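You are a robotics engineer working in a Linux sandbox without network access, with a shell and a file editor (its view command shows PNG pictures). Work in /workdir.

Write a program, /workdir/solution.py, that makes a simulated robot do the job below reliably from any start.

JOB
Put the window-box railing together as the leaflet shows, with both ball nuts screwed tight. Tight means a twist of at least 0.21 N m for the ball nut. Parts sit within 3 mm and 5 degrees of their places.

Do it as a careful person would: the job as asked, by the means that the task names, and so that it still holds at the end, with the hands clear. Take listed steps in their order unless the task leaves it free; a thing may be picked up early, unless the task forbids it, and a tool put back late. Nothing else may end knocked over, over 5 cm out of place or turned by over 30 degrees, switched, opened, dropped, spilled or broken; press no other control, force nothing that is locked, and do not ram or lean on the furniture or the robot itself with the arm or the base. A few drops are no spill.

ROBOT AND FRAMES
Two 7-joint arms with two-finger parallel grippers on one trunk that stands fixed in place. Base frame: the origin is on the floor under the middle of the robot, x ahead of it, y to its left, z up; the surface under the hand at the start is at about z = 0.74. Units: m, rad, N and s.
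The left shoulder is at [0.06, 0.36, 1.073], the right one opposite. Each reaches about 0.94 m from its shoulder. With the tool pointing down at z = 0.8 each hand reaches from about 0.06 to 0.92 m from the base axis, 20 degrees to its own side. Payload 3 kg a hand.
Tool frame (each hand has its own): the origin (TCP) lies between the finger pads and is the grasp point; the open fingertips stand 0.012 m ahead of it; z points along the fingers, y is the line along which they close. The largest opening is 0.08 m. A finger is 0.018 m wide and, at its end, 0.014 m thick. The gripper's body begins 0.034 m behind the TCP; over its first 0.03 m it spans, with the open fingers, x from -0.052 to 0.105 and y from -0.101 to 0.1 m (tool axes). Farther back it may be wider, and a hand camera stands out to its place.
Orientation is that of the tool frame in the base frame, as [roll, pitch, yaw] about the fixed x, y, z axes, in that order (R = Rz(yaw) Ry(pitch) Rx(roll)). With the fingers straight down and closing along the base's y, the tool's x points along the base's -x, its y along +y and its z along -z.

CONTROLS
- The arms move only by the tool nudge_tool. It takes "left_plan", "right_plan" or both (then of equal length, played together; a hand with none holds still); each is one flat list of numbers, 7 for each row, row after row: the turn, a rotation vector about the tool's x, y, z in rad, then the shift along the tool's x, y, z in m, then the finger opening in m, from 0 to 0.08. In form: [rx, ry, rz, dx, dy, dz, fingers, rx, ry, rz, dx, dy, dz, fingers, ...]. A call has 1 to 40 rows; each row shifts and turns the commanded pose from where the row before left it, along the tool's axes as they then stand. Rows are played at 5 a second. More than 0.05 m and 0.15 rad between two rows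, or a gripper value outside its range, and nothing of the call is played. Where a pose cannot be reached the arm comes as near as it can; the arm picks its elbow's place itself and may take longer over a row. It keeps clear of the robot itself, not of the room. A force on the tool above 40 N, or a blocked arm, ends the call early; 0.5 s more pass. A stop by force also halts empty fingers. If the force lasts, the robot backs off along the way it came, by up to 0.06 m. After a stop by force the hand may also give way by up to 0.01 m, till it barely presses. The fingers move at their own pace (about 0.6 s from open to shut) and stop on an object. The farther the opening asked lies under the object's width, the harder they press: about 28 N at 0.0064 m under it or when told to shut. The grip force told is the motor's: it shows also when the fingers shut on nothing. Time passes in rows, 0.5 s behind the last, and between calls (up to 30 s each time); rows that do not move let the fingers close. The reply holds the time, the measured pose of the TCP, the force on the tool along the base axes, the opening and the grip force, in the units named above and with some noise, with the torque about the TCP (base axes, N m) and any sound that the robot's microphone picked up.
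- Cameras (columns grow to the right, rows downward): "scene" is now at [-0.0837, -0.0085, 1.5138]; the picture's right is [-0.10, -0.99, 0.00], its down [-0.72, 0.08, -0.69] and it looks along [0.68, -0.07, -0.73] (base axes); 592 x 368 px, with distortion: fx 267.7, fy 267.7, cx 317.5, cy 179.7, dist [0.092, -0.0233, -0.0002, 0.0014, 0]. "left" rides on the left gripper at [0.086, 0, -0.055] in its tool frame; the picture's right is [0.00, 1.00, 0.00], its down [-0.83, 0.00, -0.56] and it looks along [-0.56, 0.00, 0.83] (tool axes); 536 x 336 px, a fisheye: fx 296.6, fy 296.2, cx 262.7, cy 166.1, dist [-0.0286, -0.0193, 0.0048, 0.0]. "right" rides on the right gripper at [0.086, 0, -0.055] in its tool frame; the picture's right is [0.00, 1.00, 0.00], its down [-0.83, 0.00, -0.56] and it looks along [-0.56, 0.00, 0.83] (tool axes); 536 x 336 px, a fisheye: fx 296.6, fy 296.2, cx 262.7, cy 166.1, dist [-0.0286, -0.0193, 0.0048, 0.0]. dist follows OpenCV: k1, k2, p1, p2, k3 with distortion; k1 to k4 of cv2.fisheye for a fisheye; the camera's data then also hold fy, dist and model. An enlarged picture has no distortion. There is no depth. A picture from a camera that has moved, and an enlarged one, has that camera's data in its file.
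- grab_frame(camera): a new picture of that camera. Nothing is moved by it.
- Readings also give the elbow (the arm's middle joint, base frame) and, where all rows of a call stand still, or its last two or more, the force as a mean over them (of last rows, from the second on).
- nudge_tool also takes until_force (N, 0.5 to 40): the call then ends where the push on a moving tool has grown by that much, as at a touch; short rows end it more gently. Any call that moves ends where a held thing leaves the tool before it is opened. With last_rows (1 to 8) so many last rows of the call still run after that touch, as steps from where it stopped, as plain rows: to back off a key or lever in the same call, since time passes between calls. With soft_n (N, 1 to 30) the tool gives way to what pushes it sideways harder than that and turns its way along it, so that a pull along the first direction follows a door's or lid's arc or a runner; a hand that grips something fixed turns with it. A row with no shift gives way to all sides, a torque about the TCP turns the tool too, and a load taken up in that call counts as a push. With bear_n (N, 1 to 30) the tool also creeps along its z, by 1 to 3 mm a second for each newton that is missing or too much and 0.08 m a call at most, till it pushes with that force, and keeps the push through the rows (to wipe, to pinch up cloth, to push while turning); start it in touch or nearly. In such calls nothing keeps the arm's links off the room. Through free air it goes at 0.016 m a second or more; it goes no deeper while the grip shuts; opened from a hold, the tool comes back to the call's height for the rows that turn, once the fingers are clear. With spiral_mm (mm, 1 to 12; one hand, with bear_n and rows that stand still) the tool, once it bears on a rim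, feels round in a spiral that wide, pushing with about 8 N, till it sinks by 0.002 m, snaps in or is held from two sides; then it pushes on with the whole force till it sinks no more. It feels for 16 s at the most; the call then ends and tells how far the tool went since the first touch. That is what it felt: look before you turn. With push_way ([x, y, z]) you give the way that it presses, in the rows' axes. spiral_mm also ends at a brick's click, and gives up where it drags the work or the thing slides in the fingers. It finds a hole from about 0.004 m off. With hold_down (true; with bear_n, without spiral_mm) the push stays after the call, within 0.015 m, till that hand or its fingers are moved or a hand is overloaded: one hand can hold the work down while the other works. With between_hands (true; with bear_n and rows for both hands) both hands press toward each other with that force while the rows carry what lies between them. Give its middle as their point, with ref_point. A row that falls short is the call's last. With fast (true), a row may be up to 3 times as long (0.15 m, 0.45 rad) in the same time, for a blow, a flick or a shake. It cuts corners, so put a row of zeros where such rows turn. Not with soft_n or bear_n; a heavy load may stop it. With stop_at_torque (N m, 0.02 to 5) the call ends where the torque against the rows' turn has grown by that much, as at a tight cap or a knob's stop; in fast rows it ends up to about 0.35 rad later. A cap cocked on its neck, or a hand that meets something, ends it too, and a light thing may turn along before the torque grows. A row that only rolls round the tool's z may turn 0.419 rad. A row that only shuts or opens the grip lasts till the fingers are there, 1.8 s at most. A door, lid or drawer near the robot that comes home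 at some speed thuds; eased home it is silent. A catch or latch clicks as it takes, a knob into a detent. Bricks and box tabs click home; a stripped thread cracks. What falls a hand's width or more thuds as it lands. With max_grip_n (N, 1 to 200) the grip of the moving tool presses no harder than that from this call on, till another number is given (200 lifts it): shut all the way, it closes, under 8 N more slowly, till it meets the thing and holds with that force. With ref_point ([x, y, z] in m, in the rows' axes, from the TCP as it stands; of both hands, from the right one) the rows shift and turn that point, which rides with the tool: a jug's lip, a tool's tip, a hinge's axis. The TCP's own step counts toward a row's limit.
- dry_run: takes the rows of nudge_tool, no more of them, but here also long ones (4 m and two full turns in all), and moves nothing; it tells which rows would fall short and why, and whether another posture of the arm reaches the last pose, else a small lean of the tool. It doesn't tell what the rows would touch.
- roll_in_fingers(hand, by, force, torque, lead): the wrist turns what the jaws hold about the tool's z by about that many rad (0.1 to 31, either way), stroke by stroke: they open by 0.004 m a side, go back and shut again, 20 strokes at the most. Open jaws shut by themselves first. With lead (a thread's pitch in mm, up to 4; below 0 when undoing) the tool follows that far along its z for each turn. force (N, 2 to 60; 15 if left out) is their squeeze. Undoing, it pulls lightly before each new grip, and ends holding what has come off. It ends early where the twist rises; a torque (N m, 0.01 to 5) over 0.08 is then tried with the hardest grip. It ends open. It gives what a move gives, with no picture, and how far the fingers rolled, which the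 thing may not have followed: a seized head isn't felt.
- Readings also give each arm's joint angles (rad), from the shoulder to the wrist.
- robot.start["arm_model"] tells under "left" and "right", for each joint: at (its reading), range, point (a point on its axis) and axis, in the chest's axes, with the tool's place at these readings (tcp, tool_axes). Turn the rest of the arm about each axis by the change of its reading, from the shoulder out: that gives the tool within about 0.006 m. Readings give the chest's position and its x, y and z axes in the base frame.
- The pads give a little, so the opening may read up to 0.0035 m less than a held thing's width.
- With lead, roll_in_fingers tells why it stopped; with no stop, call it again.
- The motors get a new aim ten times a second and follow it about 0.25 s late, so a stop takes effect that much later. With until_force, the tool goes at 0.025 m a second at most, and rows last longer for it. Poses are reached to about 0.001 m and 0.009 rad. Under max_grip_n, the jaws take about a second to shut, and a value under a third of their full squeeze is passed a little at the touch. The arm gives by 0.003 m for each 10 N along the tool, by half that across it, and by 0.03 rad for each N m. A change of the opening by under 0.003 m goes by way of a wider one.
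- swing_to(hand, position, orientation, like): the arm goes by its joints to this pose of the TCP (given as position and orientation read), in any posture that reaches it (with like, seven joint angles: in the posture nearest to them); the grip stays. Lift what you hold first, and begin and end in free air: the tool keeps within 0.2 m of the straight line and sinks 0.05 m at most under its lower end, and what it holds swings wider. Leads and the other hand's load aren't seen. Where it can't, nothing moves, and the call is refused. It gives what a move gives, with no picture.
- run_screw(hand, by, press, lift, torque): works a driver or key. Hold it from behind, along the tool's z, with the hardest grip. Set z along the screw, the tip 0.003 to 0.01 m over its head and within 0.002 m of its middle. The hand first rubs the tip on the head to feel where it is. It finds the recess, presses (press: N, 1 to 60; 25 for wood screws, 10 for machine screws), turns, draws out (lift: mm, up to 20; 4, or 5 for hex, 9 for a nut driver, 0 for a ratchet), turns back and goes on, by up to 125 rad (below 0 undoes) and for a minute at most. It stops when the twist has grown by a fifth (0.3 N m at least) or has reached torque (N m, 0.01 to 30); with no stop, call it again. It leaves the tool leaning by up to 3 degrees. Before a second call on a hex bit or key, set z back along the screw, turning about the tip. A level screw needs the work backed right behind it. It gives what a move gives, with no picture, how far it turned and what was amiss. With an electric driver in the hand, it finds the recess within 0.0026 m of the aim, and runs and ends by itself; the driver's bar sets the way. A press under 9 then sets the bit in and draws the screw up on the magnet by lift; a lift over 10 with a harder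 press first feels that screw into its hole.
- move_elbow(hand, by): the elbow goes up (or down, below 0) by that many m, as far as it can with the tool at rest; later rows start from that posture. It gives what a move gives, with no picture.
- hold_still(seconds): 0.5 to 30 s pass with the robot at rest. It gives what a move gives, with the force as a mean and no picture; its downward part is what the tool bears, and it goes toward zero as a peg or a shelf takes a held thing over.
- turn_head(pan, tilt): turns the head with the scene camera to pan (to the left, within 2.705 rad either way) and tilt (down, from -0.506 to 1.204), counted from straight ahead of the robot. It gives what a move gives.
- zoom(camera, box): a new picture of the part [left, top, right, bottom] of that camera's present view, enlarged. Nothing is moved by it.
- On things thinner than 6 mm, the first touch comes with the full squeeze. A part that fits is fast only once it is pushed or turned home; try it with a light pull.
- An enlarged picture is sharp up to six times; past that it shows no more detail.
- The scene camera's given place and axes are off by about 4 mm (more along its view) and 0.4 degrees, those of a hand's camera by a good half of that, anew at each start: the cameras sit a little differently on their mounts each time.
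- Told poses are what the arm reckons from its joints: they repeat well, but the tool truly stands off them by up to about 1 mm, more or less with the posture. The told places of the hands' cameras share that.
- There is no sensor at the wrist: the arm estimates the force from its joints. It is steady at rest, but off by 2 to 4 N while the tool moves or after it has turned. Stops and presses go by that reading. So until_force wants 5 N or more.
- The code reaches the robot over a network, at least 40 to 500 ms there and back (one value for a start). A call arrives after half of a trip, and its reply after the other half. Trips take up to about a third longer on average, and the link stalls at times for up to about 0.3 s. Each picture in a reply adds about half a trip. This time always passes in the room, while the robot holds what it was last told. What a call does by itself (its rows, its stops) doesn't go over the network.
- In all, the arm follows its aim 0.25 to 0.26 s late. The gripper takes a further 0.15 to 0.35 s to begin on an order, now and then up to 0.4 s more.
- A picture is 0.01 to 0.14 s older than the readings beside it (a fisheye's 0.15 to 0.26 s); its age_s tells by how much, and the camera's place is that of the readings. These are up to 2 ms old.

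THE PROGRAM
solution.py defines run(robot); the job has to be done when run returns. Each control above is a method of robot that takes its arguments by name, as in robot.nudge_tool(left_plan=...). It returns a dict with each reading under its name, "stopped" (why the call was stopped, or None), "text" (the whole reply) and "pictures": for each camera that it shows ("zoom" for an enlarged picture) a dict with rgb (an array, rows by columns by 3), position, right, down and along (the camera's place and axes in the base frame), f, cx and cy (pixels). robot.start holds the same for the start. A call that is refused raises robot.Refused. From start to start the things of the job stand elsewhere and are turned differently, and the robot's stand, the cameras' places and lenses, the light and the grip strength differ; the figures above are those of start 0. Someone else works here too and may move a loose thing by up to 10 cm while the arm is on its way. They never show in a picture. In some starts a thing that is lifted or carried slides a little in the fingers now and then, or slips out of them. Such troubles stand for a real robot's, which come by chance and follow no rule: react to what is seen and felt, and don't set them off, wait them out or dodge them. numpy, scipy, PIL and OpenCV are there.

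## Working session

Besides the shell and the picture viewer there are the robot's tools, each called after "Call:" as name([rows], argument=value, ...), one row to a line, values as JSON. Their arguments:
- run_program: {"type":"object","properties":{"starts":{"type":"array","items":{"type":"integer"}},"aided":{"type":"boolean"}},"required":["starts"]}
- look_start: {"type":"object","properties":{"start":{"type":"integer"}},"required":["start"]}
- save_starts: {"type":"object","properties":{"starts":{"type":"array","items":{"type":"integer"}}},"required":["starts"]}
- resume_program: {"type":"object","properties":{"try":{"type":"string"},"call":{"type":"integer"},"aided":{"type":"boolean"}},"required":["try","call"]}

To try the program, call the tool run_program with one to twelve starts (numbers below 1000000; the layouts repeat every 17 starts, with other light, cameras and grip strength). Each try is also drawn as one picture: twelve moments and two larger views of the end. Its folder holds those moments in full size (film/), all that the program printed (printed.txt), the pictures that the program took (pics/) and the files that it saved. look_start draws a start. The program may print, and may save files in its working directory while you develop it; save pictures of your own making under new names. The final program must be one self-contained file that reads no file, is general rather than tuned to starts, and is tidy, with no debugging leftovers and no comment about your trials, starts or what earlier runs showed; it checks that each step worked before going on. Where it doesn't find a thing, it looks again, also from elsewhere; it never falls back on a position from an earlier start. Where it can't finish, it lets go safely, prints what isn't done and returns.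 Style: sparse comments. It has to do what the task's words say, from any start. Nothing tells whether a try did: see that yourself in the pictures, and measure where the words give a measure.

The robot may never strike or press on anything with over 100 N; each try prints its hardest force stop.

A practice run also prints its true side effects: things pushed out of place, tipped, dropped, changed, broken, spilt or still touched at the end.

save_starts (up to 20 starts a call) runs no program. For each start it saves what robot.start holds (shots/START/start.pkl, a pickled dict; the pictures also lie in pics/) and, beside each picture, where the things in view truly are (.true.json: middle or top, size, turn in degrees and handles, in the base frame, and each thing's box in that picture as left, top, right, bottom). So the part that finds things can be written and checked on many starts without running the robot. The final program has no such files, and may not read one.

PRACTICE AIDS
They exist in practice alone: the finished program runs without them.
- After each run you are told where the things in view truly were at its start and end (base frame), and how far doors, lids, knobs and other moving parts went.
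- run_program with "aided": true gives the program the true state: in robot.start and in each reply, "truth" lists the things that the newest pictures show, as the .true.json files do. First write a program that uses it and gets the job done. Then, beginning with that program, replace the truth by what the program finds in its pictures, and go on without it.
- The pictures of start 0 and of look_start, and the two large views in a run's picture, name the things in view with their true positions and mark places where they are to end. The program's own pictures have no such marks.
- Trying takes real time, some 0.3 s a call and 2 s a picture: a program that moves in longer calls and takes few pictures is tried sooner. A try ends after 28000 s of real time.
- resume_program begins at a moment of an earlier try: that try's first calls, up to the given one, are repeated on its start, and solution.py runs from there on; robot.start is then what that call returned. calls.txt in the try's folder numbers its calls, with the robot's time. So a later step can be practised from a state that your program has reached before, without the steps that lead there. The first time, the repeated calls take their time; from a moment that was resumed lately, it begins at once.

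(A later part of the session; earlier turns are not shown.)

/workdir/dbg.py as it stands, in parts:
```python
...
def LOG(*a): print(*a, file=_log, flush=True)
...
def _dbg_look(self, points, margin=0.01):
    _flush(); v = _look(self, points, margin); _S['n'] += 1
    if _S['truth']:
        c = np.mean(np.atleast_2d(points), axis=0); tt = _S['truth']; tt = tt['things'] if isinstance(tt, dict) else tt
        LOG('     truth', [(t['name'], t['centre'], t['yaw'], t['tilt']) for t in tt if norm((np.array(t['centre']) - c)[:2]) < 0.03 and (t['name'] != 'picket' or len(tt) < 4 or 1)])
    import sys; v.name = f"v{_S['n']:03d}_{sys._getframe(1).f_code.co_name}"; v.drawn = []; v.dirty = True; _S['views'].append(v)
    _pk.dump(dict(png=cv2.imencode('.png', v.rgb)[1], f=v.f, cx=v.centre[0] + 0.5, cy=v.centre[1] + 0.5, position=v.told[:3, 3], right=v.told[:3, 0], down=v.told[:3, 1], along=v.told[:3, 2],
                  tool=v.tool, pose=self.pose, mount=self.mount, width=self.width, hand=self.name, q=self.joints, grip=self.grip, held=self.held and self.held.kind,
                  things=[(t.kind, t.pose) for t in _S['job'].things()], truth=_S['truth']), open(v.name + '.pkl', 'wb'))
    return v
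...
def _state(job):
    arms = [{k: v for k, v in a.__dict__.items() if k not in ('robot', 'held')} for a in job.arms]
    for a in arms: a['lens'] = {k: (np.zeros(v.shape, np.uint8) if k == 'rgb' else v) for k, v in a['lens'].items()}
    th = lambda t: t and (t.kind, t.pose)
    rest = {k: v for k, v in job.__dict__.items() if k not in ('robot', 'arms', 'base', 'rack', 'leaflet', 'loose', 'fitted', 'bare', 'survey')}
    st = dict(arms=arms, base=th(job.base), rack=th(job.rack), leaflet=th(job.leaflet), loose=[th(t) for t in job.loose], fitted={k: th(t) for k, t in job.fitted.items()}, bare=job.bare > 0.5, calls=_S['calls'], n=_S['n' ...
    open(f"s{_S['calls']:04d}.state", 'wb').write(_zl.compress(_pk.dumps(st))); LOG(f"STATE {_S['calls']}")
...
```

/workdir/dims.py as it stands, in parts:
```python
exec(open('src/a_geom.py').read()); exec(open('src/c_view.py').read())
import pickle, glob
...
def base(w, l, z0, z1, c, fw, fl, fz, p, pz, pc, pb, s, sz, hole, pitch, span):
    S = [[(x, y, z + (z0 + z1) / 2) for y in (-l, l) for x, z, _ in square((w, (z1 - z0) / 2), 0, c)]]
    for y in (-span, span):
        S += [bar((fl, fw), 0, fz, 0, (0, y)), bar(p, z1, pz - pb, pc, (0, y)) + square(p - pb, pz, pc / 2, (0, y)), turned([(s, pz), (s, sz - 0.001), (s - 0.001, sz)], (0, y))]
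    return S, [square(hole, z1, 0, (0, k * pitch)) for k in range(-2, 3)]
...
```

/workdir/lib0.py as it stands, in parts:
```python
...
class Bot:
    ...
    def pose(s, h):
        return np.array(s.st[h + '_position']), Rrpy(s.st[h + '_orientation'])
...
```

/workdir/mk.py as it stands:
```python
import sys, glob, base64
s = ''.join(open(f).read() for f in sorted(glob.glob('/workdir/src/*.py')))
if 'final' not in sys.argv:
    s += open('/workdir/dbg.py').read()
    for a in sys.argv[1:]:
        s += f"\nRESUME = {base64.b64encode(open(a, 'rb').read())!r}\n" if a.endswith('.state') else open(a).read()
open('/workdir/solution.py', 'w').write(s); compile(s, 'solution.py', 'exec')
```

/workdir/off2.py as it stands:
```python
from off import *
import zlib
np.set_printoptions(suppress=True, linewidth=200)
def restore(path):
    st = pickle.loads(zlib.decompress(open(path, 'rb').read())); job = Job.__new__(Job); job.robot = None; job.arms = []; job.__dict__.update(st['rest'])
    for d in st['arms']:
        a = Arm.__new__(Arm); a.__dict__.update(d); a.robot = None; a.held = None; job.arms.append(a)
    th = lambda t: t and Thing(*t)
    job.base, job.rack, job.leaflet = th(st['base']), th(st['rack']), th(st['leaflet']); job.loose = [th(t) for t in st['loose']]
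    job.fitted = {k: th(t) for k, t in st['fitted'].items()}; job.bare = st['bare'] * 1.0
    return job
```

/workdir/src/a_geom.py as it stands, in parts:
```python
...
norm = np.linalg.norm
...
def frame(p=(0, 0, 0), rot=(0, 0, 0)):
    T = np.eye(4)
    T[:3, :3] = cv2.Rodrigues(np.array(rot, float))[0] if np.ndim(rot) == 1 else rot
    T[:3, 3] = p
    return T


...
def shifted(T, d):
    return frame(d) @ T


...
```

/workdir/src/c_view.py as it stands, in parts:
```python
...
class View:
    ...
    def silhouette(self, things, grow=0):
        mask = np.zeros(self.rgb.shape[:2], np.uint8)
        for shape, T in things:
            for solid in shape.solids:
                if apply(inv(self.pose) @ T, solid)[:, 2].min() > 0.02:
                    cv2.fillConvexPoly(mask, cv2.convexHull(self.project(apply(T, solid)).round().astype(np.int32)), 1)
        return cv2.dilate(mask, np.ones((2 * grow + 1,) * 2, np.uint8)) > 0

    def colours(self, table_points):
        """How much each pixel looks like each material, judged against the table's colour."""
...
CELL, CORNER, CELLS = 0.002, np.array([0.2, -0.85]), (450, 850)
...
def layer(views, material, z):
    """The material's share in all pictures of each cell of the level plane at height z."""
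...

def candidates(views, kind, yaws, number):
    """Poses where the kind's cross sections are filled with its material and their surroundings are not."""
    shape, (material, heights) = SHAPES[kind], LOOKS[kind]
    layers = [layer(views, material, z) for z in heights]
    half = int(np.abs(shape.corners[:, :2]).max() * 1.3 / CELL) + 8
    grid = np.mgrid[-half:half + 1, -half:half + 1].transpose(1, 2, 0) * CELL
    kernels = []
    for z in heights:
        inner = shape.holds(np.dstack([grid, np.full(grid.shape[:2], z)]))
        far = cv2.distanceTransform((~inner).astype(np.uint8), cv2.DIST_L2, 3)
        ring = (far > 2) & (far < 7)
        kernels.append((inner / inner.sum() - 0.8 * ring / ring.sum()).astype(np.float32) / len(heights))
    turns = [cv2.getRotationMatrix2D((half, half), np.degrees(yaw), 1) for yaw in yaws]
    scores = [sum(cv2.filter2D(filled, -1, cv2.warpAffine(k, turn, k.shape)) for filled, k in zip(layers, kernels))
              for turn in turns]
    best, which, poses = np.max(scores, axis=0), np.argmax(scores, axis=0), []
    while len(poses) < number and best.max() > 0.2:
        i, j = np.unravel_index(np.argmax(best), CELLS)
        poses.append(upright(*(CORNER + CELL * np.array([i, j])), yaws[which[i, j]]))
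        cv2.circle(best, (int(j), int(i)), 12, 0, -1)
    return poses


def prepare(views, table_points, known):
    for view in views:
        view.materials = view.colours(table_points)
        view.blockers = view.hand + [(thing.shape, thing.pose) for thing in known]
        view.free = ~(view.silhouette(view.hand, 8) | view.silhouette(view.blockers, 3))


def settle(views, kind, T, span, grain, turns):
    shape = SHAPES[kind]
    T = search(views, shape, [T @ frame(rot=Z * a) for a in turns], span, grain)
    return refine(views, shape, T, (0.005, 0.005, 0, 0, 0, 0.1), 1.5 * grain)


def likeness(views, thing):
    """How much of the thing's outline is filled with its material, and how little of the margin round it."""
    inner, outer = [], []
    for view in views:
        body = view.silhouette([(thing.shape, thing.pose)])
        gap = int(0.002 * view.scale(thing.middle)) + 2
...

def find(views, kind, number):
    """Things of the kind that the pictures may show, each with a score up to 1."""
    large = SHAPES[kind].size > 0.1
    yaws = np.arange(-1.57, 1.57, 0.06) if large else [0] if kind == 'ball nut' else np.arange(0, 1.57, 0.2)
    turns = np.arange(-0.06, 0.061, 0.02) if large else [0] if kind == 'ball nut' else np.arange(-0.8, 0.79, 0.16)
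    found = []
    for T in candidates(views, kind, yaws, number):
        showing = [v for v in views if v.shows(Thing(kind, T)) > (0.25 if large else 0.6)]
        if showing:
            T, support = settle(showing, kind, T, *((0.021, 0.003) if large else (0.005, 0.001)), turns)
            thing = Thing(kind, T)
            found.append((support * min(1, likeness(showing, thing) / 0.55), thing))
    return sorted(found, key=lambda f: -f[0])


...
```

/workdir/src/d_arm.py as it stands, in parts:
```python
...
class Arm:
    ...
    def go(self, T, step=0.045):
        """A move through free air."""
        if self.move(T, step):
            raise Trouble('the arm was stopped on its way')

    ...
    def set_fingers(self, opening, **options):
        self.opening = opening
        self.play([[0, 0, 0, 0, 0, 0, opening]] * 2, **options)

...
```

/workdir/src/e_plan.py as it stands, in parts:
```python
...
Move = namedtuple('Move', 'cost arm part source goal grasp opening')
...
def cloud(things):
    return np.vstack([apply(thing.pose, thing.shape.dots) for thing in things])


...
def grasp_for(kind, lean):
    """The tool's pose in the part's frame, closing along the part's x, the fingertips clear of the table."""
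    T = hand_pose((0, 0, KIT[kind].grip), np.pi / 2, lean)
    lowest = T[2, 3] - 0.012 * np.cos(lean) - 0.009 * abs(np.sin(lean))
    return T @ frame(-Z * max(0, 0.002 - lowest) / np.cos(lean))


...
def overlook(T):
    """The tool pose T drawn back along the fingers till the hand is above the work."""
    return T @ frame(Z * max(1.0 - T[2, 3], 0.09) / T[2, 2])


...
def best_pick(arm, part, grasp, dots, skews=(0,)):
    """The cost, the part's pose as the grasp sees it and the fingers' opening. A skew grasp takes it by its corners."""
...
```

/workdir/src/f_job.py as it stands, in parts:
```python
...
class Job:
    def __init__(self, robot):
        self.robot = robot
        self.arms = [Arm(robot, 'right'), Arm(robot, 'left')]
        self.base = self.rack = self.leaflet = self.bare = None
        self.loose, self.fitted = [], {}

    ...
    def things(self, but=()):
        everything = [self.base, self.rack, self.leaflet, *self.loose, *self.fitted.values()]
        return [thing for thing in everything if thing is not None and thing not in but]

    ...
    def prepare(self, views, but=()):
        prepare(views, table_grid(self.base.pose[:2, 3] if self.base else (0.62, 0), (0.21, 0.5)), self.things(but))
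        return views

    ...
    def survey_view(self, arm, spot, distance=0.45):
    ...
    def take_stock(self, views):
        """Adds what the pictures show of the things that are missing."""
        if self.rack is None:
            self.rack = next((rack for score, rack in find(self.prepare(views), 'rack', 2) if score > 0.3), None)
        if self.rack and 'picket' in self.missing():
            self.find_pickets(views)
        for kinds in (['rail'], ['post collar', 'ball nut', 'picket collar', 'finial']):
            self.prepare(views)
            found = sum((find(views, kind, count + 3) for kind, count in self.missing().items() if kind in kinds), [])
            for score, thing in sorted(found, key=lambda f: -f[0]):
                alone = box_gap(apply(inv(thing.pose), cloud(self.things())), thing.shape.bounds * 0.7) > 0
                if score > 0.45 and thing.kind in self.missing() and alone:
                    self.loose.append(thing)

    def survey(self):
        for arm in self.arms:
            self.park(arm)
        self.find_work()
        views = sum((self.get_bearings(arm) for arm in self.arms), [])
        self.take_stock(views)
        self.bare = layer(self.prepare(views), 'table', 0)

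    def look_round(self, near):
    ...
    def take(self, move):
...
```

View /workdir/pics/a.png

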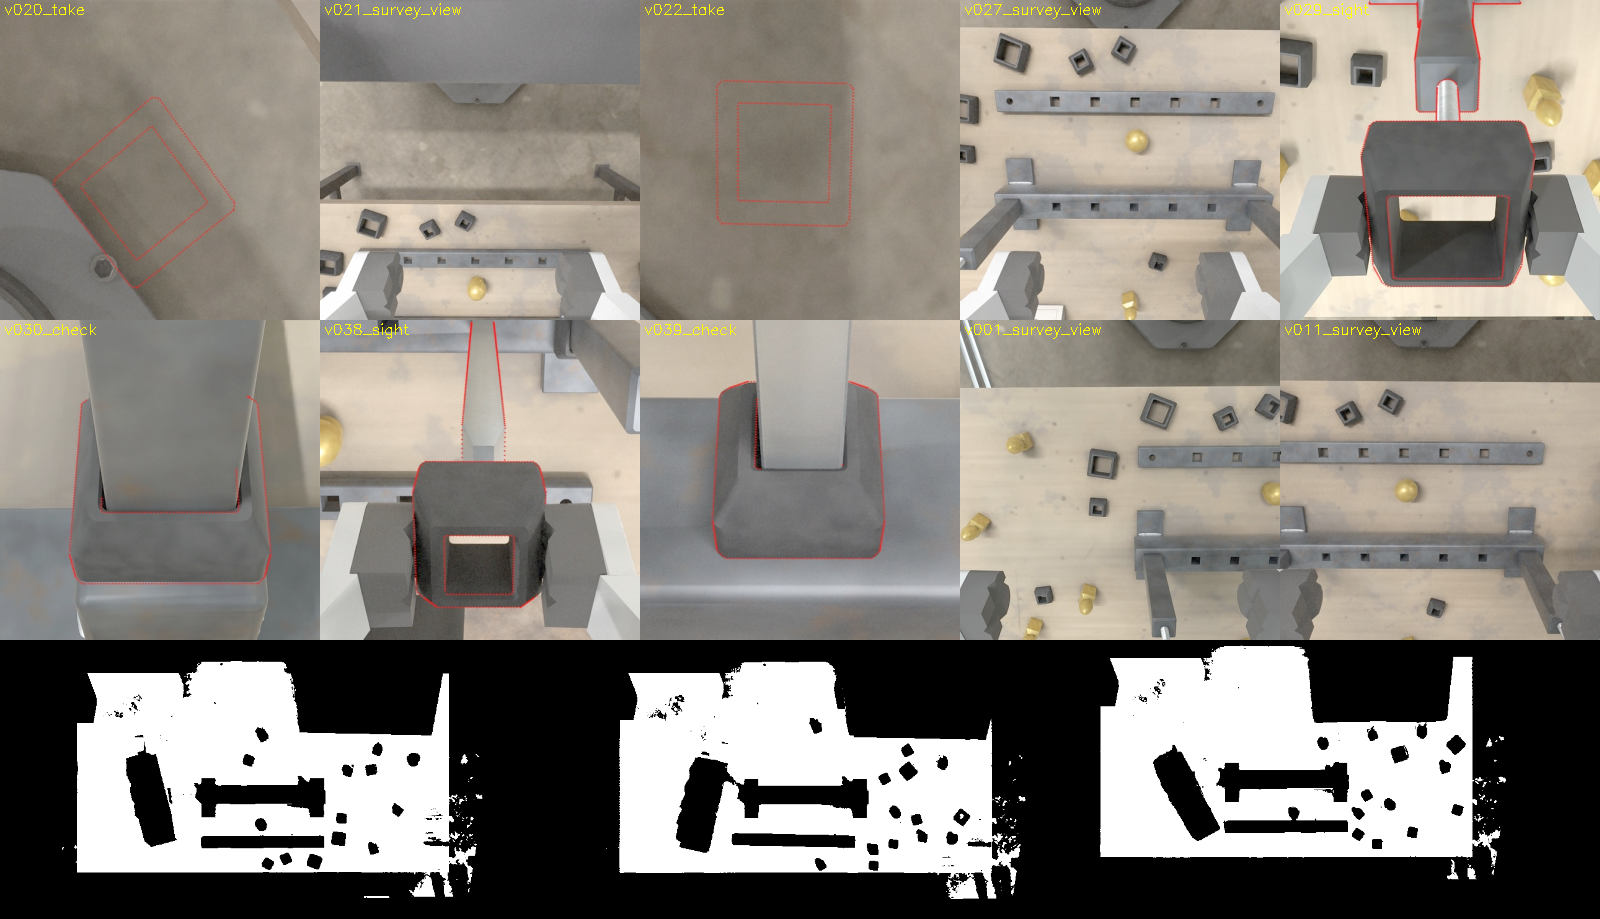

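```bash
cd /workdir && python3 - <<'E'
s=open('src/c_view.py').read()
s=s.replace('''def prepare(views, table_points, known):
    for view in views:
        view.materials = view.colours(table_points)
        view.blockers = view.hand + [(thing.shape, thing.pose) for thing in known]
        view.free = ~(view.silhouette(view.hand, 8) | view.silhouette(view.blockers, 3))
''','''def prepare(views, table_points, known):
    for view in views:
        view.materials = view.colours(table_points)
        view.blockers = view.hand + [(thing.shape, thing.pose) for thing in known]
        view.free = ~(view.silhouette(view.hand, 8) | view.silhouette(view.blockers, 3))


def table_cells(bare, centre):
    """The cells within the table's edges: the stretch, ahead and across, that is mostly bare wood."""
    i, j = ((centre - CORNER) / CELL).astype(int)
    inside = np.zeros(CELLS, bool)
    rows = np.flatnonzero(bare[:i - 50, j - 250:j + 250].mean(1) < 0.25)
    front = rows[-1] + 1 if len(rows) else 0
    edges = np.flatnonzero(np.r_[True, bare[front + 5:front + 200, 1:-1].max(0) < 0.5, True]
                           | (bare[front + 5:front + 200].mean(0) < 0.6) & (abs(np.arange(CELLS[1]) - j) > 265))
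    inside[front:, edges[edges < j].max():edges[edges > j].min()] = True
    return inside
''')
s=s.replace('''def candidates(views, kind, yaws, number):''','''def candidates(views, kind, yaws, number, area):''')
s=s.replace('''    layers = [layer(views, material, z) for z in heights]''','''    layers = [layer(views, material, z) * area for z in heights]''')
s=s.replace('''def find(views, kind, number):''','''def find(views, kind, number, area=True):''')
s=s.replace('''candidates(views, kind, yaws, number):
        showing''','''candidates(views, kind, yaws, number, area):
        showing''')
open('src/c_view.py','w').write(s)
s=open('src/f_job.py').read()
s=s.replace("find(self.prepare(views), 'rack', 2)","find(self.prepare(views), 'rack', 2, self.table)")
s=s.replace("find(views, kind, count + 3)","find(views, kind, count + 3, self.table)")
s=s.replace('''        self.take_stock(views)
        self.bare = layer(self.prepare(views), 'table', 0)
''','''        self.table = table_cells(layer(self.prepare(views), 'table', 0), self.base.pose[:2, 3])
        self.take_stock(views)
        self.bare = layer(self.prepare(views), 'table', 0) * self.table
''')
s=s.replace("self.base = self.rack = self.leaflet = self.bare = None","self.base = self.rack = self.leaflet = self.table = self.bare = None")
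open('src/f_job.py','w').write(s)
E
cat > exp5.py <<'E'

def _asm(self):
    self.survey(); _state(self)
    rng = np.random.default_rng(int(self.base.pose[0, 3] * 1e6))
    for kind in ('picket', 'finial', 'ball nut', ['picket collar', 'post collar'][rng.integers(2)]):
        try:
            parts = sorted([p for p in self.loose if p.kind == kind], key=lambda p: norm(p.pose[:2, 3] - (0.55, -0.25 if kind != 'picket' else 0.3)))
            move = None
            for part in parts[:3]:
                dots = cloud(self.things([part])); arm = self.arms[kind == 'picket']; g = grasp_for(kind, 0)
                cost, source, opening = best_pick(arm, part, g, dots)
                if cost < np.inf: move = Move(cost, arm, part, source, None, g, opening); break
            if move is None: continue
            self.take(move); h = rng.uniform(0.01, 0.08) if kind == 'picket' else rng.uniform(0.05, 0.18)
            T = shifted(arm.pose, Z * h + (rng.normal(0, 0.008, 3) * (1, 1, 0)))
            if 'collar' in kind: T = T @ frame(rot=Y * rng.choice([-0.75, -0.75, 0]))
            arm.move(T); arm.held = None; arm.set_fingers(0.05); self.loose.remove(part); near = T[:3, 3]
            LOG('DROPPED', kind, h, near); arm.go(overlook(T))
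            for d in ((0, 0), (0.05, 0.12), (0.05, -0.12)):
                self.survey_view(arm, near + (*d, 0), 0.38)
        except Trouble as t: LOG('TROUBLE', t); print('trouble', t)
Job.assemble = _asm
E
python3 - <<'E'
exec(open('/workdir/off2.py').read())
for p in ('017_start3','017_start2','009_start4'):
    job=restore(f'/workdir/runs/{p}/s0064.state'); m=table_cells(job.bare, job.base.pose[:2,3]); i,j=np.nonzero(m); print(CORNER+CELL*np.array([[i.min(),j.min()],[i.max(),j.max()]]))
E
sed -i "s/        LOG('     truth', /        if 'survey' not in __import__('sys')._getframe(1).f_code.co_name: LOG('     truth', /" dbg.py; python3 mk.py exp5.py
```

```text
[[ 0.35  -0.6  ]
 [ 1.098  0.6  ]]
[[ 0.348 -0.652]
 [ 1.098  0.548]]
[[ 0.4   -0.502]
 [ 1.098  0.698]]
```

Call:
run_program(starts=[0,1,5,6,7,8,9,10,11,12,13,14], aided=true)

```text
start 0: the program ran to its end; ended at 213 s after 142 calls; force stops 0; side effects: ball nut on the floor; picture: runs/019_start0/film.png
truly, at the start (base frame, m): picket middle [0.691, 0.351, 0.848], turned -89.0 degrees; small collar middle [0.803, -0.055, 0.748], turned -117.0 degrees; finial middle [0.673, -0.283, 0.768], turned 143.0 degrees; picket middle [0.743, 0.352, 0.848], turned -89.0 degrees; small collar middle [0.552, -0.198, 0.748], turned 176.0 degrees; finial middle [0.858, 0.002, 0.768], turned -149.0 degrees; picket middle [0.795, 0.352, 0.848], turned -89.0 degrees; small collar middle [0.496, -0.012, 0.748], turned 139.0 degrees; finial middle [0.603, -0.172, 0.768], turned -173.0 degrees; picket middle [0.847, 0.353, 0.848], turned -89.0 degrees; small collar middle [0.727, -0.262, 0.748], turned -31.0 degrees; finial middle [0.591, -0.257, 0.768], turned 1.0 degrees; picket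 middle [0.899, 0.353, 0.848], turned -89.0 degrees; small collar middle [0.824, 0.086, 0.748], turned 23.0 degrees; finial middle [0.759, -0.323, 0.768], turned 113.0 degrees; top rail middle [0.552, 0.04, 0.747], turned -88.0 degrees
truly, at the end (base frame, m): picket middle [0.702, 0.456, 0.77], turned 91.0 degrees; small collar middle [0.803, -0.055, 0.748], turned -117.0 degrees; finial middle [0.673, -0.283, 0.768], turned 143.0 degrees; picket middle [0.743, 0.352, 0.848], turned -89.0 degrees; small collar middle [0.628, -0.213, 0.748], turned -4.0 degrees; finial middle [0.858, 0.002, 0.768], turned -149.0 degrees; picket middle [0.795, 0.352, 0.848], turned -89.0 degrees; small collar middle [0.496, -0.012, 0.748], turned 139.0 degrees; finial middle [0.603, -0.172, 0.768], turned -173.0 degrees; picket middle [0.847, 0.353, 0.848], turned -89.0 degrees; small collar middle [0.727, -0.262, 0.748], turned -31.0 degrees; finial middle [0.587, -0.274, 0.768], turned 1.0 degrees; picket middle [0.899, 0.353, 0.848], turned -89.0 degrees; small collar middle [0.824, 0.086, 0.748], turned 23.0 degrees; finial middle [0.759, -0.323, 0.768], turned 113.0 degrees; top rail middle [0.552, 0.04, 0.747], turned -88.0 degrees
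calls 142 pictures 35 sim 211.1 real 358 cpu 15

start 1: the program ran to its end; ended at 251 s after 141 calls; force stops 0; side effects: none; picture: runs/019_start1/film.png
truly, at the start (base frame, m): picket middle [0.591, 0.248, 0.848], turned -72.0 degrees; small collar middle [0.497, -0.499, 0.748], turned 90.0 degrees; finial middle [0.497, -0.34, 0.768], turned -54.0 degrees; picket middle [0.64, 0.264, 0.848], turned -72.0 degrees; small collar middle [0.528, -0.443, 0.748], turned -139.0 degrees; finial middle [0.514, -0.114, 0.768], turned 7.0 degrees; picket middle [0.69, 0.279, 0.848], turned -72.0 degrees; small collar middle [0.588, -0.106, 0.748], turned 69.0 degrees; finial middle [0.796, -0.514, 0.768], turned 164.0 degrees; picket middle [0.739, 0.295, 0.848], turned -72.0 degrees; small collar middle [0.82, -0.193, 0.748], turned -112.0 degrees; finial middle [0.78, -0.463, 0.768], turned -58.0 degrees; picket middle [0.789, 0.311, 0.848], turned -72.0 degrees; small collar middle [0.689, -0.295, 0.748], turned 33.0 degrees; finial middle [0.794, 0.007, 0.768], turned -167.0 degrees; top rail middle [0.494, 0.133, 0.747], turned 91.0 degrees
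truly, at the end (base frame, m): picket middle [0.618, 0.129, 0.768], turned 108.0 degrees; small collar middle [0.497, -0.499, 0.748], turned 90.0 degrees; finial middle [0.527, -0.384, 0.751], turned 151.0 degrees; picket middle [0.64, 0.264, 0.848], turned -72.0 degrees; small collar middle [0.528, -0.443, 0.748], turned -139.0 degrees; finial middle [0.514, -0.114, 0.768], turned 7.0 degrees; picket middle [0.69, 0.279, 0.848], turned -72.0 degrees; small collar middle [0.588, -0.106, 0.748], turned 69.0 degrees; finial middle [0.796, -0.514, 0.768], turned 164.0 degrees; picket middle [0.739, 0.295, 0.848], turned -72.0 degrees; small collar middle [0.82, -0.193, 0.748], turned -112.0 degrees; finial middle [0.78, -0.463, 0.768], turned -58.0 degrees; picket middle [0.789, 0.311, 0.848], turned -72.0 degrees; small collar middle [0.689, -0.295, 0.748], turned 33.0 degrees; finial middle [0.794, 0.007, 0.768], turned -167.0 degrees; top rail middle [0.494, 0.133, 0.747], turned 91.0 degrees
calls 141 pictures 35 sim 248.3 real 399 cpu 14

start 5: the program ran to its end; ended at 169 s after 121 calls; force stops 0; side effects: none; picture: runs/019_start5/film.png
truly, at the start (base frame, m): picket middle [0.508, 0.367, 0.848], turned -102.0 degrees; small collar middle [0.493, -0.04, 0.748], turned -131.0 degrees; finial middle [0.575, -0.371, 0.768], turned 178.0 degrees; picket middle [0.559, 0.356, 0.848], turned -102.0 degrees; small collar middle [0.789, -0.207, 0.748], turned 43.0 degrees; finial middle [0.81, -0.435, 0.768], turned 94.0 degrees; picket middle [0.61, 0.344, 0.848], turned -102.0 degrees; small collar middle [0.826, -0.083, 0.748], turned -172.0 degrees; finial middle [0.483, -0.184, 0.768], turned -166.0 degrees; picket middle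 [0.66, 0.333, 0.848], turned -102.0 degrees; small collar middle [0.49, -0.119, 0.748], turned 46.0 degrees; finial middle [0.565, -0.485, 0.768], turned 164.0 degrees; picket middle [0.711, 0.322, 0.848], turned -102.0 degrees; small collar middle [0.66, -0.435, 0.748], turned 105.0 degrees; finial middle [0.794, 0.012, 0.768], turned 93.0 degrees; top rail middle [0.545, 0.0, 0.747], turned -90.0 degrees
truly, at the end (base frame, m): picket middle [0.508, 0.367, 0.848], turned -102.0 degrees; small collar middle [0.493, -0.04, 0.748], turned -131.0 degrees; finial middle [0.573, -0.372, 0.768], turned 179.0 degrees; picket middle [0.576, 0.471, 0.768], turned 78.0 degrees; small collar middle [0.789, -0.207, 0.748], turned 43.0 degrees; finial middle [0.81, -0.435, 0.768], turned 94.0 degrees; picket middle [0.61, 0.344, 0.848], turned -102.0 degrees; small collar middle [0.826, -0.083, 0.748], turned -172.0 degrees; finial middle [0.527, -0.184, 0.761], turned -173.0 degrees; picket middle [0.66, 0.333, 0.848], turned -102.0 degrees; small collar middle [0.49, -0.119, 0.748], turned 46.0 degrees; finial middle [0.565, -0.485, 0.768], turned 164.0 degrees; picket middle [0.711, 0.322, 0.848], turned -102.0 degrees; small collar middle [0.66, -0.435, 0.748], turned 105.0 degrees; finial middle [0.794, 0.012, 0.768], turned 93.0 degrees; top rail middle [0.545, 0.0, 0.747], turned -90.0 degrees
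trouble a finial slipped out of the fingers
trouble there is no free way for the arm
calls 121 pictures 29 sim 169.3 real 290 cpu 14

start 6: the program ran to its end; ended at 261 s after 141 calls; force stops 0; side effects: none; picture: runs/019_start6/film.png
truly, at the start (base frame, m): picket middle [0.502, 0.362, 0.848], turned -102.0 degrees; small collar middle [0.425, -0.32, 0.748], turned -37.0 degrees; finial middle [0.426, -0.125, 0.768], turned 11.0 degrees; picket middle [0.553, 0.352, 0.848], turned -102.0 degrees; small collar middle [0.683, -0.222, 0.748], turned 114.0 degrees; finial middle [0.738, -0.385, 0.768], turned 85.0 degrees; picket middle [0.604, 0.341, 0.848], turned -102.0 degrees; small collar middle [0.672, -0.42, 0.748], turned 169.0 degrees; finial middle [0.57, -0.328, 0.768], turned -171.0 degrees; picket middle [0.655, 0.33, 0.848], turned -102.0 degrees; small collar middle [0.48, -0.233, 0.748], turned -22.0 degrees; finial middle [0.711, 0.052, 0.768], turned -94.0 degrees; picket middle [0.706, 0.32, 0.848], turned -102.0 degrees; small collar middle [0.737, -0.117, 0.748], turned -6.0 degrees; finial middle [0.461, -0.172, 0.768], turned -129.0 degrees; top rail middle [0.403, 0.165, 0.747], turned -96.0 degrees
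truly, at the end (base frame, m): picket middle [0.502, 0.362, 0.848], turned -102.0 degrees; small collar middle [0.425, -0.32, 0.748], turned -37.0 degrees; finial middle [0.426, -0.125, 0.768], turned 11.0 degrees; picket middle [0.558, 0.503, 0.746], turned -67.0 degrees; small collar middle [0.683, -0.222, 0.748], turned 114.0 degrees; finial middle [0.738, -0.385, 0.768], turned 85.0 degrees; picket middle [0.604, 0.341, 0.848], turned -102.0 degrees; small collar middle [0.672, -0.42, 0.748], turned 169.0 degrees; finial middle [0.574, -0.327, 0.768], turned -169.0 degrees; picket middle [0.655, 0.33, 0.848], turned -102.0 degrees; small collar middle [0.48, -0.233, 0.748], turned -22.0 degrees; finial middle [0.711, 0.052, 0.768], turned -94.0 degrees; picket middle [0.706, 0.32, 0.848], turned -102.0 degrees; small collar middle [0.737, -0.117, 0.748], turned -6.0 degrees; finial middle [0.461, -0.172, 0.768], turned -129.0 degrees; top rail middle [0.403, 0.165, 0.747], turned -96.0 degrees
calls 141 pictures 35 sim 258.6 real 422 cpu 14

start 7: the program ran to its end; ended at 222 s after 141 calls; force stops 0; side effects: none; picture: runs/019_start7/film.png
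truly, at the start (base frame, m): picket middle [0.531, 0.362, 0.848], turned -98.0 degrees; small collar middle [0.736, -0.179, 0.748], turned 55.0 degrees; finial middle [0.489, -0.487, 0.768], turned -25.0 degrees; picket middle [0.582, 0.355, 0.848], turned -98.0 degrees; small collar middle [0.623, -0.453, 0.748], turned 157.0 degrees; finial middle [0.739, -0.242, 0.768], turned 90.0 degrees; picket middle [0.634, 0.347, 0.848], turned -98.0 degrees; small collar middle [0.389, -0.314, 0.748], turned -100.0 degrees; finial middle [0.535, -0.237, 0.768], turned 133.0 degrees; picket middle [0.685, 0.34, 0.848], turned -98.0 degrees; small collar middle [0.743, -0.125, 0.748], turned 56.0 degrees; finial middle [0.727, -0.044, 0.768], turned 163.0 degrees; picket middle [0.737, 0.333, 0.848], turned -98.0 degrees; small collar middle [0.69, -0.505, 0.748], turned -21.0 degrees; finial middle [0.644, -0.341, 0.768], turned 20.0 degrees; top rail middle [0.443, 0.046, 0.747], turned -104.0 degrees
truly, at the end (base frame, m): picket middle [0.531, 0.362, 0.848], turned -98.0 degrees; small collar middle [0.736, -0.179, 0.748], turned 55.0 degrees; finial middle [0.489, -0.487, 0.768], turned -25.0 degrees; picket middle [0.566, 0.251, 0.772], turned 82.0 degrees; small collar middle [0.626, -0.464, 0.748], turned 156.0 degrees; finial middle [0.739, -0.242, 0.768], turned 90.0 degrees; picket middle [0.634, 0.347, 0.848], turned -98.0 degrees; small collar middle [0.385, -0.311, 0.748], turned -100.0 degrees; finial middle [0.535, -0.237, 0.768], turned 133.0 degrees; picket middle [0.685, 0.34, 0.848], turned -98.0 degrees; small collar middle [0.743, -0.125, 0.748], turned 56.0 degrees; finial middle [0.727, -0.044, 0.768], turned 163.0 degrees; picket middle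 [0.737, 0.333, 0.848], turned -98.0 degrees; small collar middle [0.69, -0.505, 0.748], turned -21.0 degrees; finial middle [0.627, -0.433, 0.751], turned -150.0 degrees; top rail middle [0.443, 0.046, 0.747], turned -104.0 degrees
calls 141 pictures 35 sim 220.2 real 370 cpu 15

start 8: the program ran to its end; ended at 162 s after 114 calls; force stops 0; side effects: none; picture: runs/019_start8/film.png
truly, at the start (base frame, m): picket middle [0.615, 0.232, 0.848], turned -88.0 degrees; small collar middle [0.715, -0.474, 0.748], turned 98.0 degrees; finial middle [0.438, -0.457, 0.768], turned 153.0 degrees; picket middle [0.667, 0.234, 0.848], turned -88.0 degrees; small collar middle [0.661, -0.502, 0.748], turned -77.0 degrees; finial middle [0.445, -0.234, 0.768], turned -22.0 degrees; picket middle [0.719, 0.235, 0.848], turned -88.0 degrees; small collar middle [0.43, -0.059, 0.748], turned -154.0 degrees; finial middle [0.848, -0.142, 0.768], turned 127.0 degrees; picket middle [0.771, 0.237, 0.848], turned -88.0 degrees; small collar middle [0.684, -0.547, 0.748], turned 97.0 degrees; finial middle [0.444, -0.355, 0.768], turned 46.0 degrees; picket middle [0.823, 0.238, 0.848], turned -88.0 degrees; small collar middle [0.781, -0.448, 0.748], turned 34.0 degrees; finial middle [0.746, -0.128, 0.768], turned 4.0 degrees; top rail middle [0.5, -0.04, 0.747], turned -88.0 degrees
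truly, at the end (base frame, m): picket middle [0.615, 0.229, 0.849], turned -88.0 degrees; small collar middle [0.715, -0.474, 0.748], turned 98.0 degrees; finial middle [0.438, -0.457, 0.768], turned 153.0 degrees; picket middle [0.667, 0.234, 0.848], turned -88.0 degrees; small collar middle [0.661, -0.502, 0.748], turned -77.0 degrees; finial middle [0.445, -0.234, 0.768], turned -22.0 degrees; picket middle [0.719, 0.235, 0.848], turned -88.0 degrees; small collar middle [0.43, -0.059, 0.748], turned -154.0 degrees; finial middle [0.848, -0.142, 0.768], turned 127.0 degrees; picket middle [0.771, 0.237, 0.848], turned -88.0 degrees; small collar middle [0.684, -0.547, 0.748], turned 97.0 degrees; finial middle [0.444, -0.355, 0.768], turned 46.0 degrees; picket middle [0.823, 0.238, 0.848], turned -88.0 degrees; small collar middle [0.781, -0.448, 0.748], turned 34.0 degrees; finial middle [0.746, -0.128, 0.768], turned 4.0 degrees; top rail middle [0.5, -0.04, 0.747], turned -88.0 degrees
trouble a picket slipped out of the fingers
trouble the arm was stopped on its way
calls 114 pictures 28 sim 161.1 real 285 cpu 15

start 9: the program ran to its end; ended at 171 s after 128 calls; force stops 0; side effects: none; picture: runs/019_start9/film.png
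truly, at the start (base frame, m): picket middle [0.511, 0.34, 0.848], turned -98.0 degrees; small collar middle [0.741, 0.038, 0.748], turned 35.0 degrees; finial middle [0.506, -0.315, 0.768], turned 20.0 degrees; picket middle [0.562, 0.333, 0.848], turned -98.0 degrees; small collar middle [0.698, -0.247, 0.748], turned -107.0 degrees; finial middle [0.648, -0.296, 0.768], turned 174.0 degrees; picket middle [0.614, 0.325, 0.848], turned -98.0 degrees; small collar middle [0.582, -0.401, 0.748], turned -1.0 degrees; finial middle [0.435, -0.002, 0.768], turned 85.0 degrees; picket middle [0.665, 0.317, 0.848], turned -98.0 degrees; small collar middle [0.457, -0.253, 0.748], turned -69.0 degrees; finial middle [0.748, -0.247, 0.768], turned 178.0 degrees; picket middle [0.717, 0.31, 0.848], turned -98.0 degrees; small collar middle [0.795, 0.042, 0.748], turned 54.0 degrees; finial middle [0.772, -0.442, 0.768], turned -63.0 degrees; top rail middle [0.498, -0.007, 0.747], turned 85.0 degrees
truly, at the end (base frame, m): picket middle [0.511, 0.34, 0.848], turned -98.0 degrees; small collar middle [0.741, 0.038, 0.748], turned 35.0 degrees; finial middle [0.492, -0.308, 0.768], turned 20.0 degrees; picket middle [0.556, 0.228, 0.77], turned 82.0 degrees; small collar middle [0.698, -0.247, 0.748], turned -107.0 degrees; finial middle [0.648, -0.296, 0.768], turned 174.0 degrees; picket middle [0.614, 0.325, 0.848], turned -98.0 degrees; small collar middle [0.582, -0.401, 0.748], turned -1.0 degrees; finial middle [0.435, -0.002, 0.768], turned 85.0 degrees; picket middle [0.665, 0.317, 0.848], turned -98.0 degrees; small collar middle [0.457, -0.253, 0.748], turned -69.0 degrees; finial middle [0.748, -0.247, 0.768], turned 178.0 degrees; picket middle [0.717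, 0.31, 0.848], turned -98.0 degrees; small collar middle [0.795, 0.042, 0.748], turned 54.0 degrees; finial middle [0.772, -0.442, 0.768], turned -63.0 degrees; top rail middle [0.498, -0.007, 0.747], turned 85.0 degrees
trouble the fingers met something at a picket collar
calls 128 pictures 32 sim 171.2 real 300 cpu 14

start 10: the program ran to its end; ended at 245 s after 144 calls; force stops 0; side effects: none; picture: runs/019_start10/film.png
truly, at the start (base frame, m): picket middle [0.524, 0.306, 0.848], turned -95.0 degrees; small collar middle [0.446, -0.186, 0.748], turned -100.0 degrees; finial middle [0.592, -0.439, 0.768], turned 172.0 degrees; picket middle [0.576, 0.301, 0.848], turned -95.0 degrees; small collar middle [0.665, -0.377, 0.748], turned 32.0 degrees; finial middle [0.735, -0.256, 0.768], turned 129.0 degrees; picket middle [0.628, 0.296, 0.848], turned -95.0 degrees; small collar middle [0.511, -0.283, 0.748], turned -43.0 degrees; finial middle [0.734, -0.458, 0.768], turned -8.0 degrees; picket middle [0.68, 0.292, 0.848], turned -95.0 degrees; small collar middle [0.517, -0.345, 0.748], turned 66.0 degrees; finial middle [0.583, -0.532, 0.768], turned -60.0 degrees; picket middle [0.731, 0.287, 0.848], turned -95.0 degrees; small collar middle [0.585, -0.295, 0.748], turned -106.0 degrees; finial middle [0.735, -0.083, 0.768], turned -112.0 degrees; top rail middle [0.527, -0.045, 0.747], turned 95.0 degrees
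truly, at the end (base frame, m): picket middle [0.526, 0.415, 0.769], turned 85.0 degrees; small collar middle [0.446, -0.186, 0.748], turned -100.0 degrees; finial middle [0.581, -0.45, 0.768], turned 172.0 degrees; picket middle [0.576, 0.301, 0.848], turned -95.0 degrees; small collar middle [0.665, -0.377, 0.748], turned 32.0 degrees; finial middle [0.735, -0.256, 0.768], turned 129.0 degrees; picket middle [0.628, 0.296, 0.848], turned -95.0 degrees; small collar middle [0.511, -0.283, 0.748], turned -43.0 degrees; finial middle [0.734, -0.458, 0.768], turned -8.0 degrees; picket middle [0.68, 0.292, 0.848], turned -95.0 degrees; small collar middle [0.517, -0.345, 0.748], turned 66.0 degrees; finial middle [0.583, -0.532, 0.768], turned -60.0 degrees; picket middle [0.731, 0.287, 0.848], turned -95.0 degrees; small collar middle [0.585, -0.295, 0.748], turned -106.0 degrees; finial middle [0.735, -0.083, 0.768], turned -112.0 degrees; top rail middle [0.527, -0.045, 0.747], turned 95.0 degrees
calls 144 pictures 35 sim 242.7 real 381 cpu 14

start 11: the program ran to its end; ended at 196 s after 141 calls; force stops 0; side effects: none; picture: runs/019_start11/film.png
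truly, at the start (base frame, m): picket middle [0.465, 0.371, 0.848], turned -105.0 degrees; small collar middle [0.504, -0.468, 0.748], turned 157.0 degrees; finial middle [0.586, -0.327, 0.768], turned 1.0 degrees; picket middle [0.516, 0.357, 0.848], turned -105.0 degrees; small collar middle [0.388, -0.082, 0.748], turned -27.0 degrees; finial middle [0.409, -0.371, 0.768], turned 23.0 degrees; picket middle [0.566, 0.344, 0.848], turned -105.0 degrees; small collar middle [0.562, -0.445, 0.748], turned -85.0 degrees; finial middle [0.559, -0.274, 0.768], turned -46.0 degrees; picket middle [0.616, 0.331, 0.848], turned -105.0 degrees; small collar middle [0.715, -0.255, 0.748], turned -169.0 degrees; finial middle [0.391, -0.449, 0.768], turned -21.0 degrees; picket middle [0.666, 0.318, 0.848], turned -105.0 degrees; small collar middle [0.501, 0.002, 0.748], turned 90.0 degrees; finial middle [0.526, -0.389, 0.768], turned 156.0 degrees; top rail middle [0.451, 0.002, 0.747], turned -92.0 degrees
truly, at the end (base frame, m): picket middle [0.465, 0.371, 0.848], turned -105.0 degrees; small collar middle [0.504, -0.468, 0.748], turned 157.0 degrees; finial middle [0.586, -0.327, 0.768], turned 1.0 degrees; picket middle [0.516, 0.357, 0.848], turned -105.0 degrees; small collar middle [0.388, -0.082, 0.748], turned -27.0 degrees; finial middle [0.409, -0.371, 0.768], turned 23.0 degrees; picket middle [0.593, 0.446, 0.77], turned 75.0 degrees; small collar middle [0.562, -0.445, 0.748], turned -85.0 degrees; finial middle [0.543, -0.292, 0.751], turned -46.0 degrees; picket middle [0.616, 0.331, 0.848], turned -105.0 degrees; small collar middle [0.715, -0.255, 0.748], turned -169.0 degrees; finial middle [0.391, -0.449, 0.768], turned -21.0 degrees; picket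 middle [0.666, 0.318, 0.848], turned -105.0 degrees; small collar middle [0.501, 0.002, 0.748], turned 90.0 degrees; finial middle [0.526, -0.389, 0.768], turned 156.0 degrees; top rail middle [0.45, 0.002, 0.747], turned -92.0 degrees
calls 141 pictures 35 sim 194.7 real 335 cpu 15

start 12: the program ran to its end; ended at 219 s after 130 calls; force stops 0; side effects: none; picture: runs/019_start12/film.png
truly, at the start (base frame, m): picket middle [0.67, 0.296, 0.848], turned -110.0 degrees; small collar middle [0.485, -0.064, 0.748], turned 11.0 degrees; finial middle [0.82, -0.256, 0.768], turned 62.0 degrees; picket middle [0.719, 0.279, 0.848], turned -110.0 degrees; small collar middle [0.862, -0.402, 0.748], turned 58.0 degrees; finial middle [0.542, -0.53, 0.768], turned 87.0 degrees; picket middle [0.768, 0.261, 0.848], turned -110.0 degrees; small collar middle [0.758, -0.49, 0.748], turned 86.0 degrees; finial middle [0.58, -0.268, 0.768], turned -115.0 degrees; picket middle [0.817, 0.243, 0.848], turned -110.0 degrees; small collar middle [0.792, -0.052, 0.748], turned -92.0 degrees; finial middle [0.533, -0.274, 0.768], turned 52.0 degrees; picket middle [0.865, 0.225, 0.848], turned -110.0 degrees; small collar middle [0.86, 0.006, 0.748], turned 48.0 degrees; finial middle [0.641, -0.309, 0.768], turned -78.0 degrees; top rail middle [0.547, -0.042, 0.747], turned -91.0 degrees
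truly, at the end (base frame, m): picket middle [0.729, 0.389, 0.77], turned -30.0 degrees; small collar middle [0.581, -0.026, 0.748], turned 28.0 degrees; finial middle [0.82, -0.256, 0.768], turned 62.0 degrees; picket middle [0.719, 0.279, 0.848], turned -110.0 degrees; small collar middle [0.862, -0.402, 0.748], turned 58.0 degrees; finial middle [0.542, -0.53, 0.768], turned 87.0 degrees; picket middle [0.768, 0.261, 0.848], turned -110.0 degrees; small collar middle [0.758, -0.49, 0.748], turned 86.0 degrees; finial middle [0.583, -0.267, 0.768], turned -116.0 degrees; picket middle [0.817, 0.243, 0.848], turned -110.0 degrees; small collar middle [0.792, -0.052, 0.748], turned -92.0 degrees; finial middle [0.564, -0.291, 0.751], turned -126.0 degrees; picket middle [0.866, 0.225, 0.848], turned -110.0 degrees; small collar middle [0.86, 0.006, 0.748], turned 48.0 degrees; finial middle [0.641, -0.309, 0.768], turned -78.0 degrees; top rail middle [0.547, -0.042, 0.747], turned -91.0 degrees
trouble a finial slipped out of the fingers
calls 130 pictures 32 sim 217.3 real 366 cpu 14

start 13: the program ran to its end; ended at 217 s after 141 calls; force stops 0; side effects: none; picture: runs/019_start13/film.png
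truly, at the start (base frame, m): picket middle [0.574, 0.244, 0.848], turned -68.0 degrees; small collar middle [0.436, -0.078, 0.748], turned -112.0 degrees; finial middle [0.651, -0.45, 0.768], turned -25.0 degrees; picket middle [0.622, 0.264, 0.848], turned -68.0 degrees; small collar middle [0.638, -0.339, 0.748], turned -59.0 degrees; finial middle [0.406, -0.345, 0.768], turned 48.0 degrees; picket middle [0.67, 0.284, 0.848], turned -68.0 degrees; small collar middle [0.474, -0.166, 0.748], turned -94.0 degrees; finial middle [0.439, -0.297, 0.768], turned -6.0 degrees; picket middle [0.718, 0.304, 0.848], turned -68.0 degrees; small collar middle [0.573, -0.314, 0.748], turned 162.0 degrees; finial middle [0.75, -0.027, 0.768], turned -95.0 degrees; picket middle [0.766, 0.324, 0.848], turned -68.0 degrees; small collar middle [0.708, -0.424, 0.748], turned -18.0 degrees; finial middle [0.739, -0.537, 0.768], turned 61.0 degrees; top rail middle [0.691, -0.046, 0.747], turned -90.0 degrees
truly, at the end (base frame, m): picket middle [0.575, 0.241, 0.849], turned -68.0 degrees; small collar middle [0.436, -0.078, 0.748], turned -112.0 degrees; finial middle [0.651, -0.45, 0.768], turned -25.0 degrees; picket middle [0.622, 0.264, 0.848], turned -68.0 degrees; small collar middle [0.638, -0.339, 0.748], turned -59.0 degrees; finial middle [0.406, -0.345, 0.768], turned 48.0 degrees; picket middle [0.67, 0.284, 0.848], turned -68.0 degrees; small collar middle [0.474, -0.166, 0.748], turned -94.0 degrees; finial middle [0.427, -0.3, 0.768], turned -5.0 degrees; picket middle [0.718, 0.304, 0.848], turned -68.0 degrees; small collar middle [0.569, -0.304, 0.748], turned 161.0 degrees; finial middle [0.75, -0.027, 0.768], turned -95.0 degrees; picket middle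 [0.766, 0.324, 0.848], turned -68.0 degrees; small collar middle [0.708, -0.424, 0.748], turned -18.0 degrees; finial middle [0.739, -0.537, 0.768], turned 61.0 degrees; top rail middle [0.691, -0.046, 0.747], turned -90.0 degrees
calls 141 pictures 35 sim 215.4 real 379 cpu 15

start 14: the program ran to its end; ended at 193 s after 142 calls; force stops 0; side effects: none; picture: runs/019_start14/film.png
truly, at the start (base frame, m): picket middle [0.449, 0.34, 0.848], turned -96.0 degrees; small collar middle [0.39, -0.213, 0.748], turned -84.0 degrees; finial middle [0.44, -0.244, 0.768], turned 153.0 degrees; picket middle [0.501, 0.334, 0.848], turned -96.0 degrees; small collar middle [0.698, -0.051, 0.748], turned -153.0 degrees; finial middle [0.617, -0.315, 0.768], turned -162.0 degrees; picket middle [0.552, 0.329, 0.848], turned -96.0 degrees; small collar middle [0.408, -0.029, 0.748], turned 57.0 degrees; finial middle [0.452, -0.147, 0.768], turned 14.0 degrees; picket middle [0.604, 0.323, 0.848], turned -96.0 degrees; small collar middle [0.508, -0.234, 0.748], turned 126.0 degrees; finial middle [0.653, -0.435, 0.768], turned -142.0 degrees; picket middle [0.656, 0.317, 0.848], turned -96.0 degrees; small collar middle [0.433, 0.033, 0.748], turned -141.0 degrees; finial middle [0.68, 0.027, 0.768], turned 177.0 degrees; top rail middle [0.498, 0.019, 0.747], turned 90.0 degrees
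truly, at the end (base frame, m): picket middle [0.449, 0.34, 0.848], turned -96.0 degrees; small collar middle [0.39, -0.213, 0.748], turned -84.0 degrees; finial middle [0.44, -0.244, 0.768], turned 153.0 degrees; picket middle [0.501, 0.334, 0.848], turned -96.0 degrees; small collar middle [0.698, -0.051, 0.748], turned -153.0 degrees; finial middle [0.626, -0.316, 0.768], turned -162.0 degrees; picket middle [0.625, 0.422, 0.746], turned 95.0 degrees; small collar middle [0.408, -0.029, 0.748], turned 57.0 degrees; finial middle [0.452, -0.147, 0.768], turned 14.0 degrees; picket middle [0.604, 0.323, 0.848], turned -96.0 degrees; small collar middle [0.508, -0.234, 0.748], turned 126.0 degrees; finial middle [0.653, -0.435, 0.768], turned -142.0 degrees; picket middle [0.656, 0.317, 0.848], turned -96.0 degrees; small collar middle [0.433, 0.033, 0.748], turned -141.0 degrees; finial middle [0.68, 0.027, 0.768], turned 177.0 degrees; top rail middle [0.498, 0.019, 0.747], turned 90.0 degrees
calls 142 pictures 35 sim 191.8 real 335 cpu 14
```

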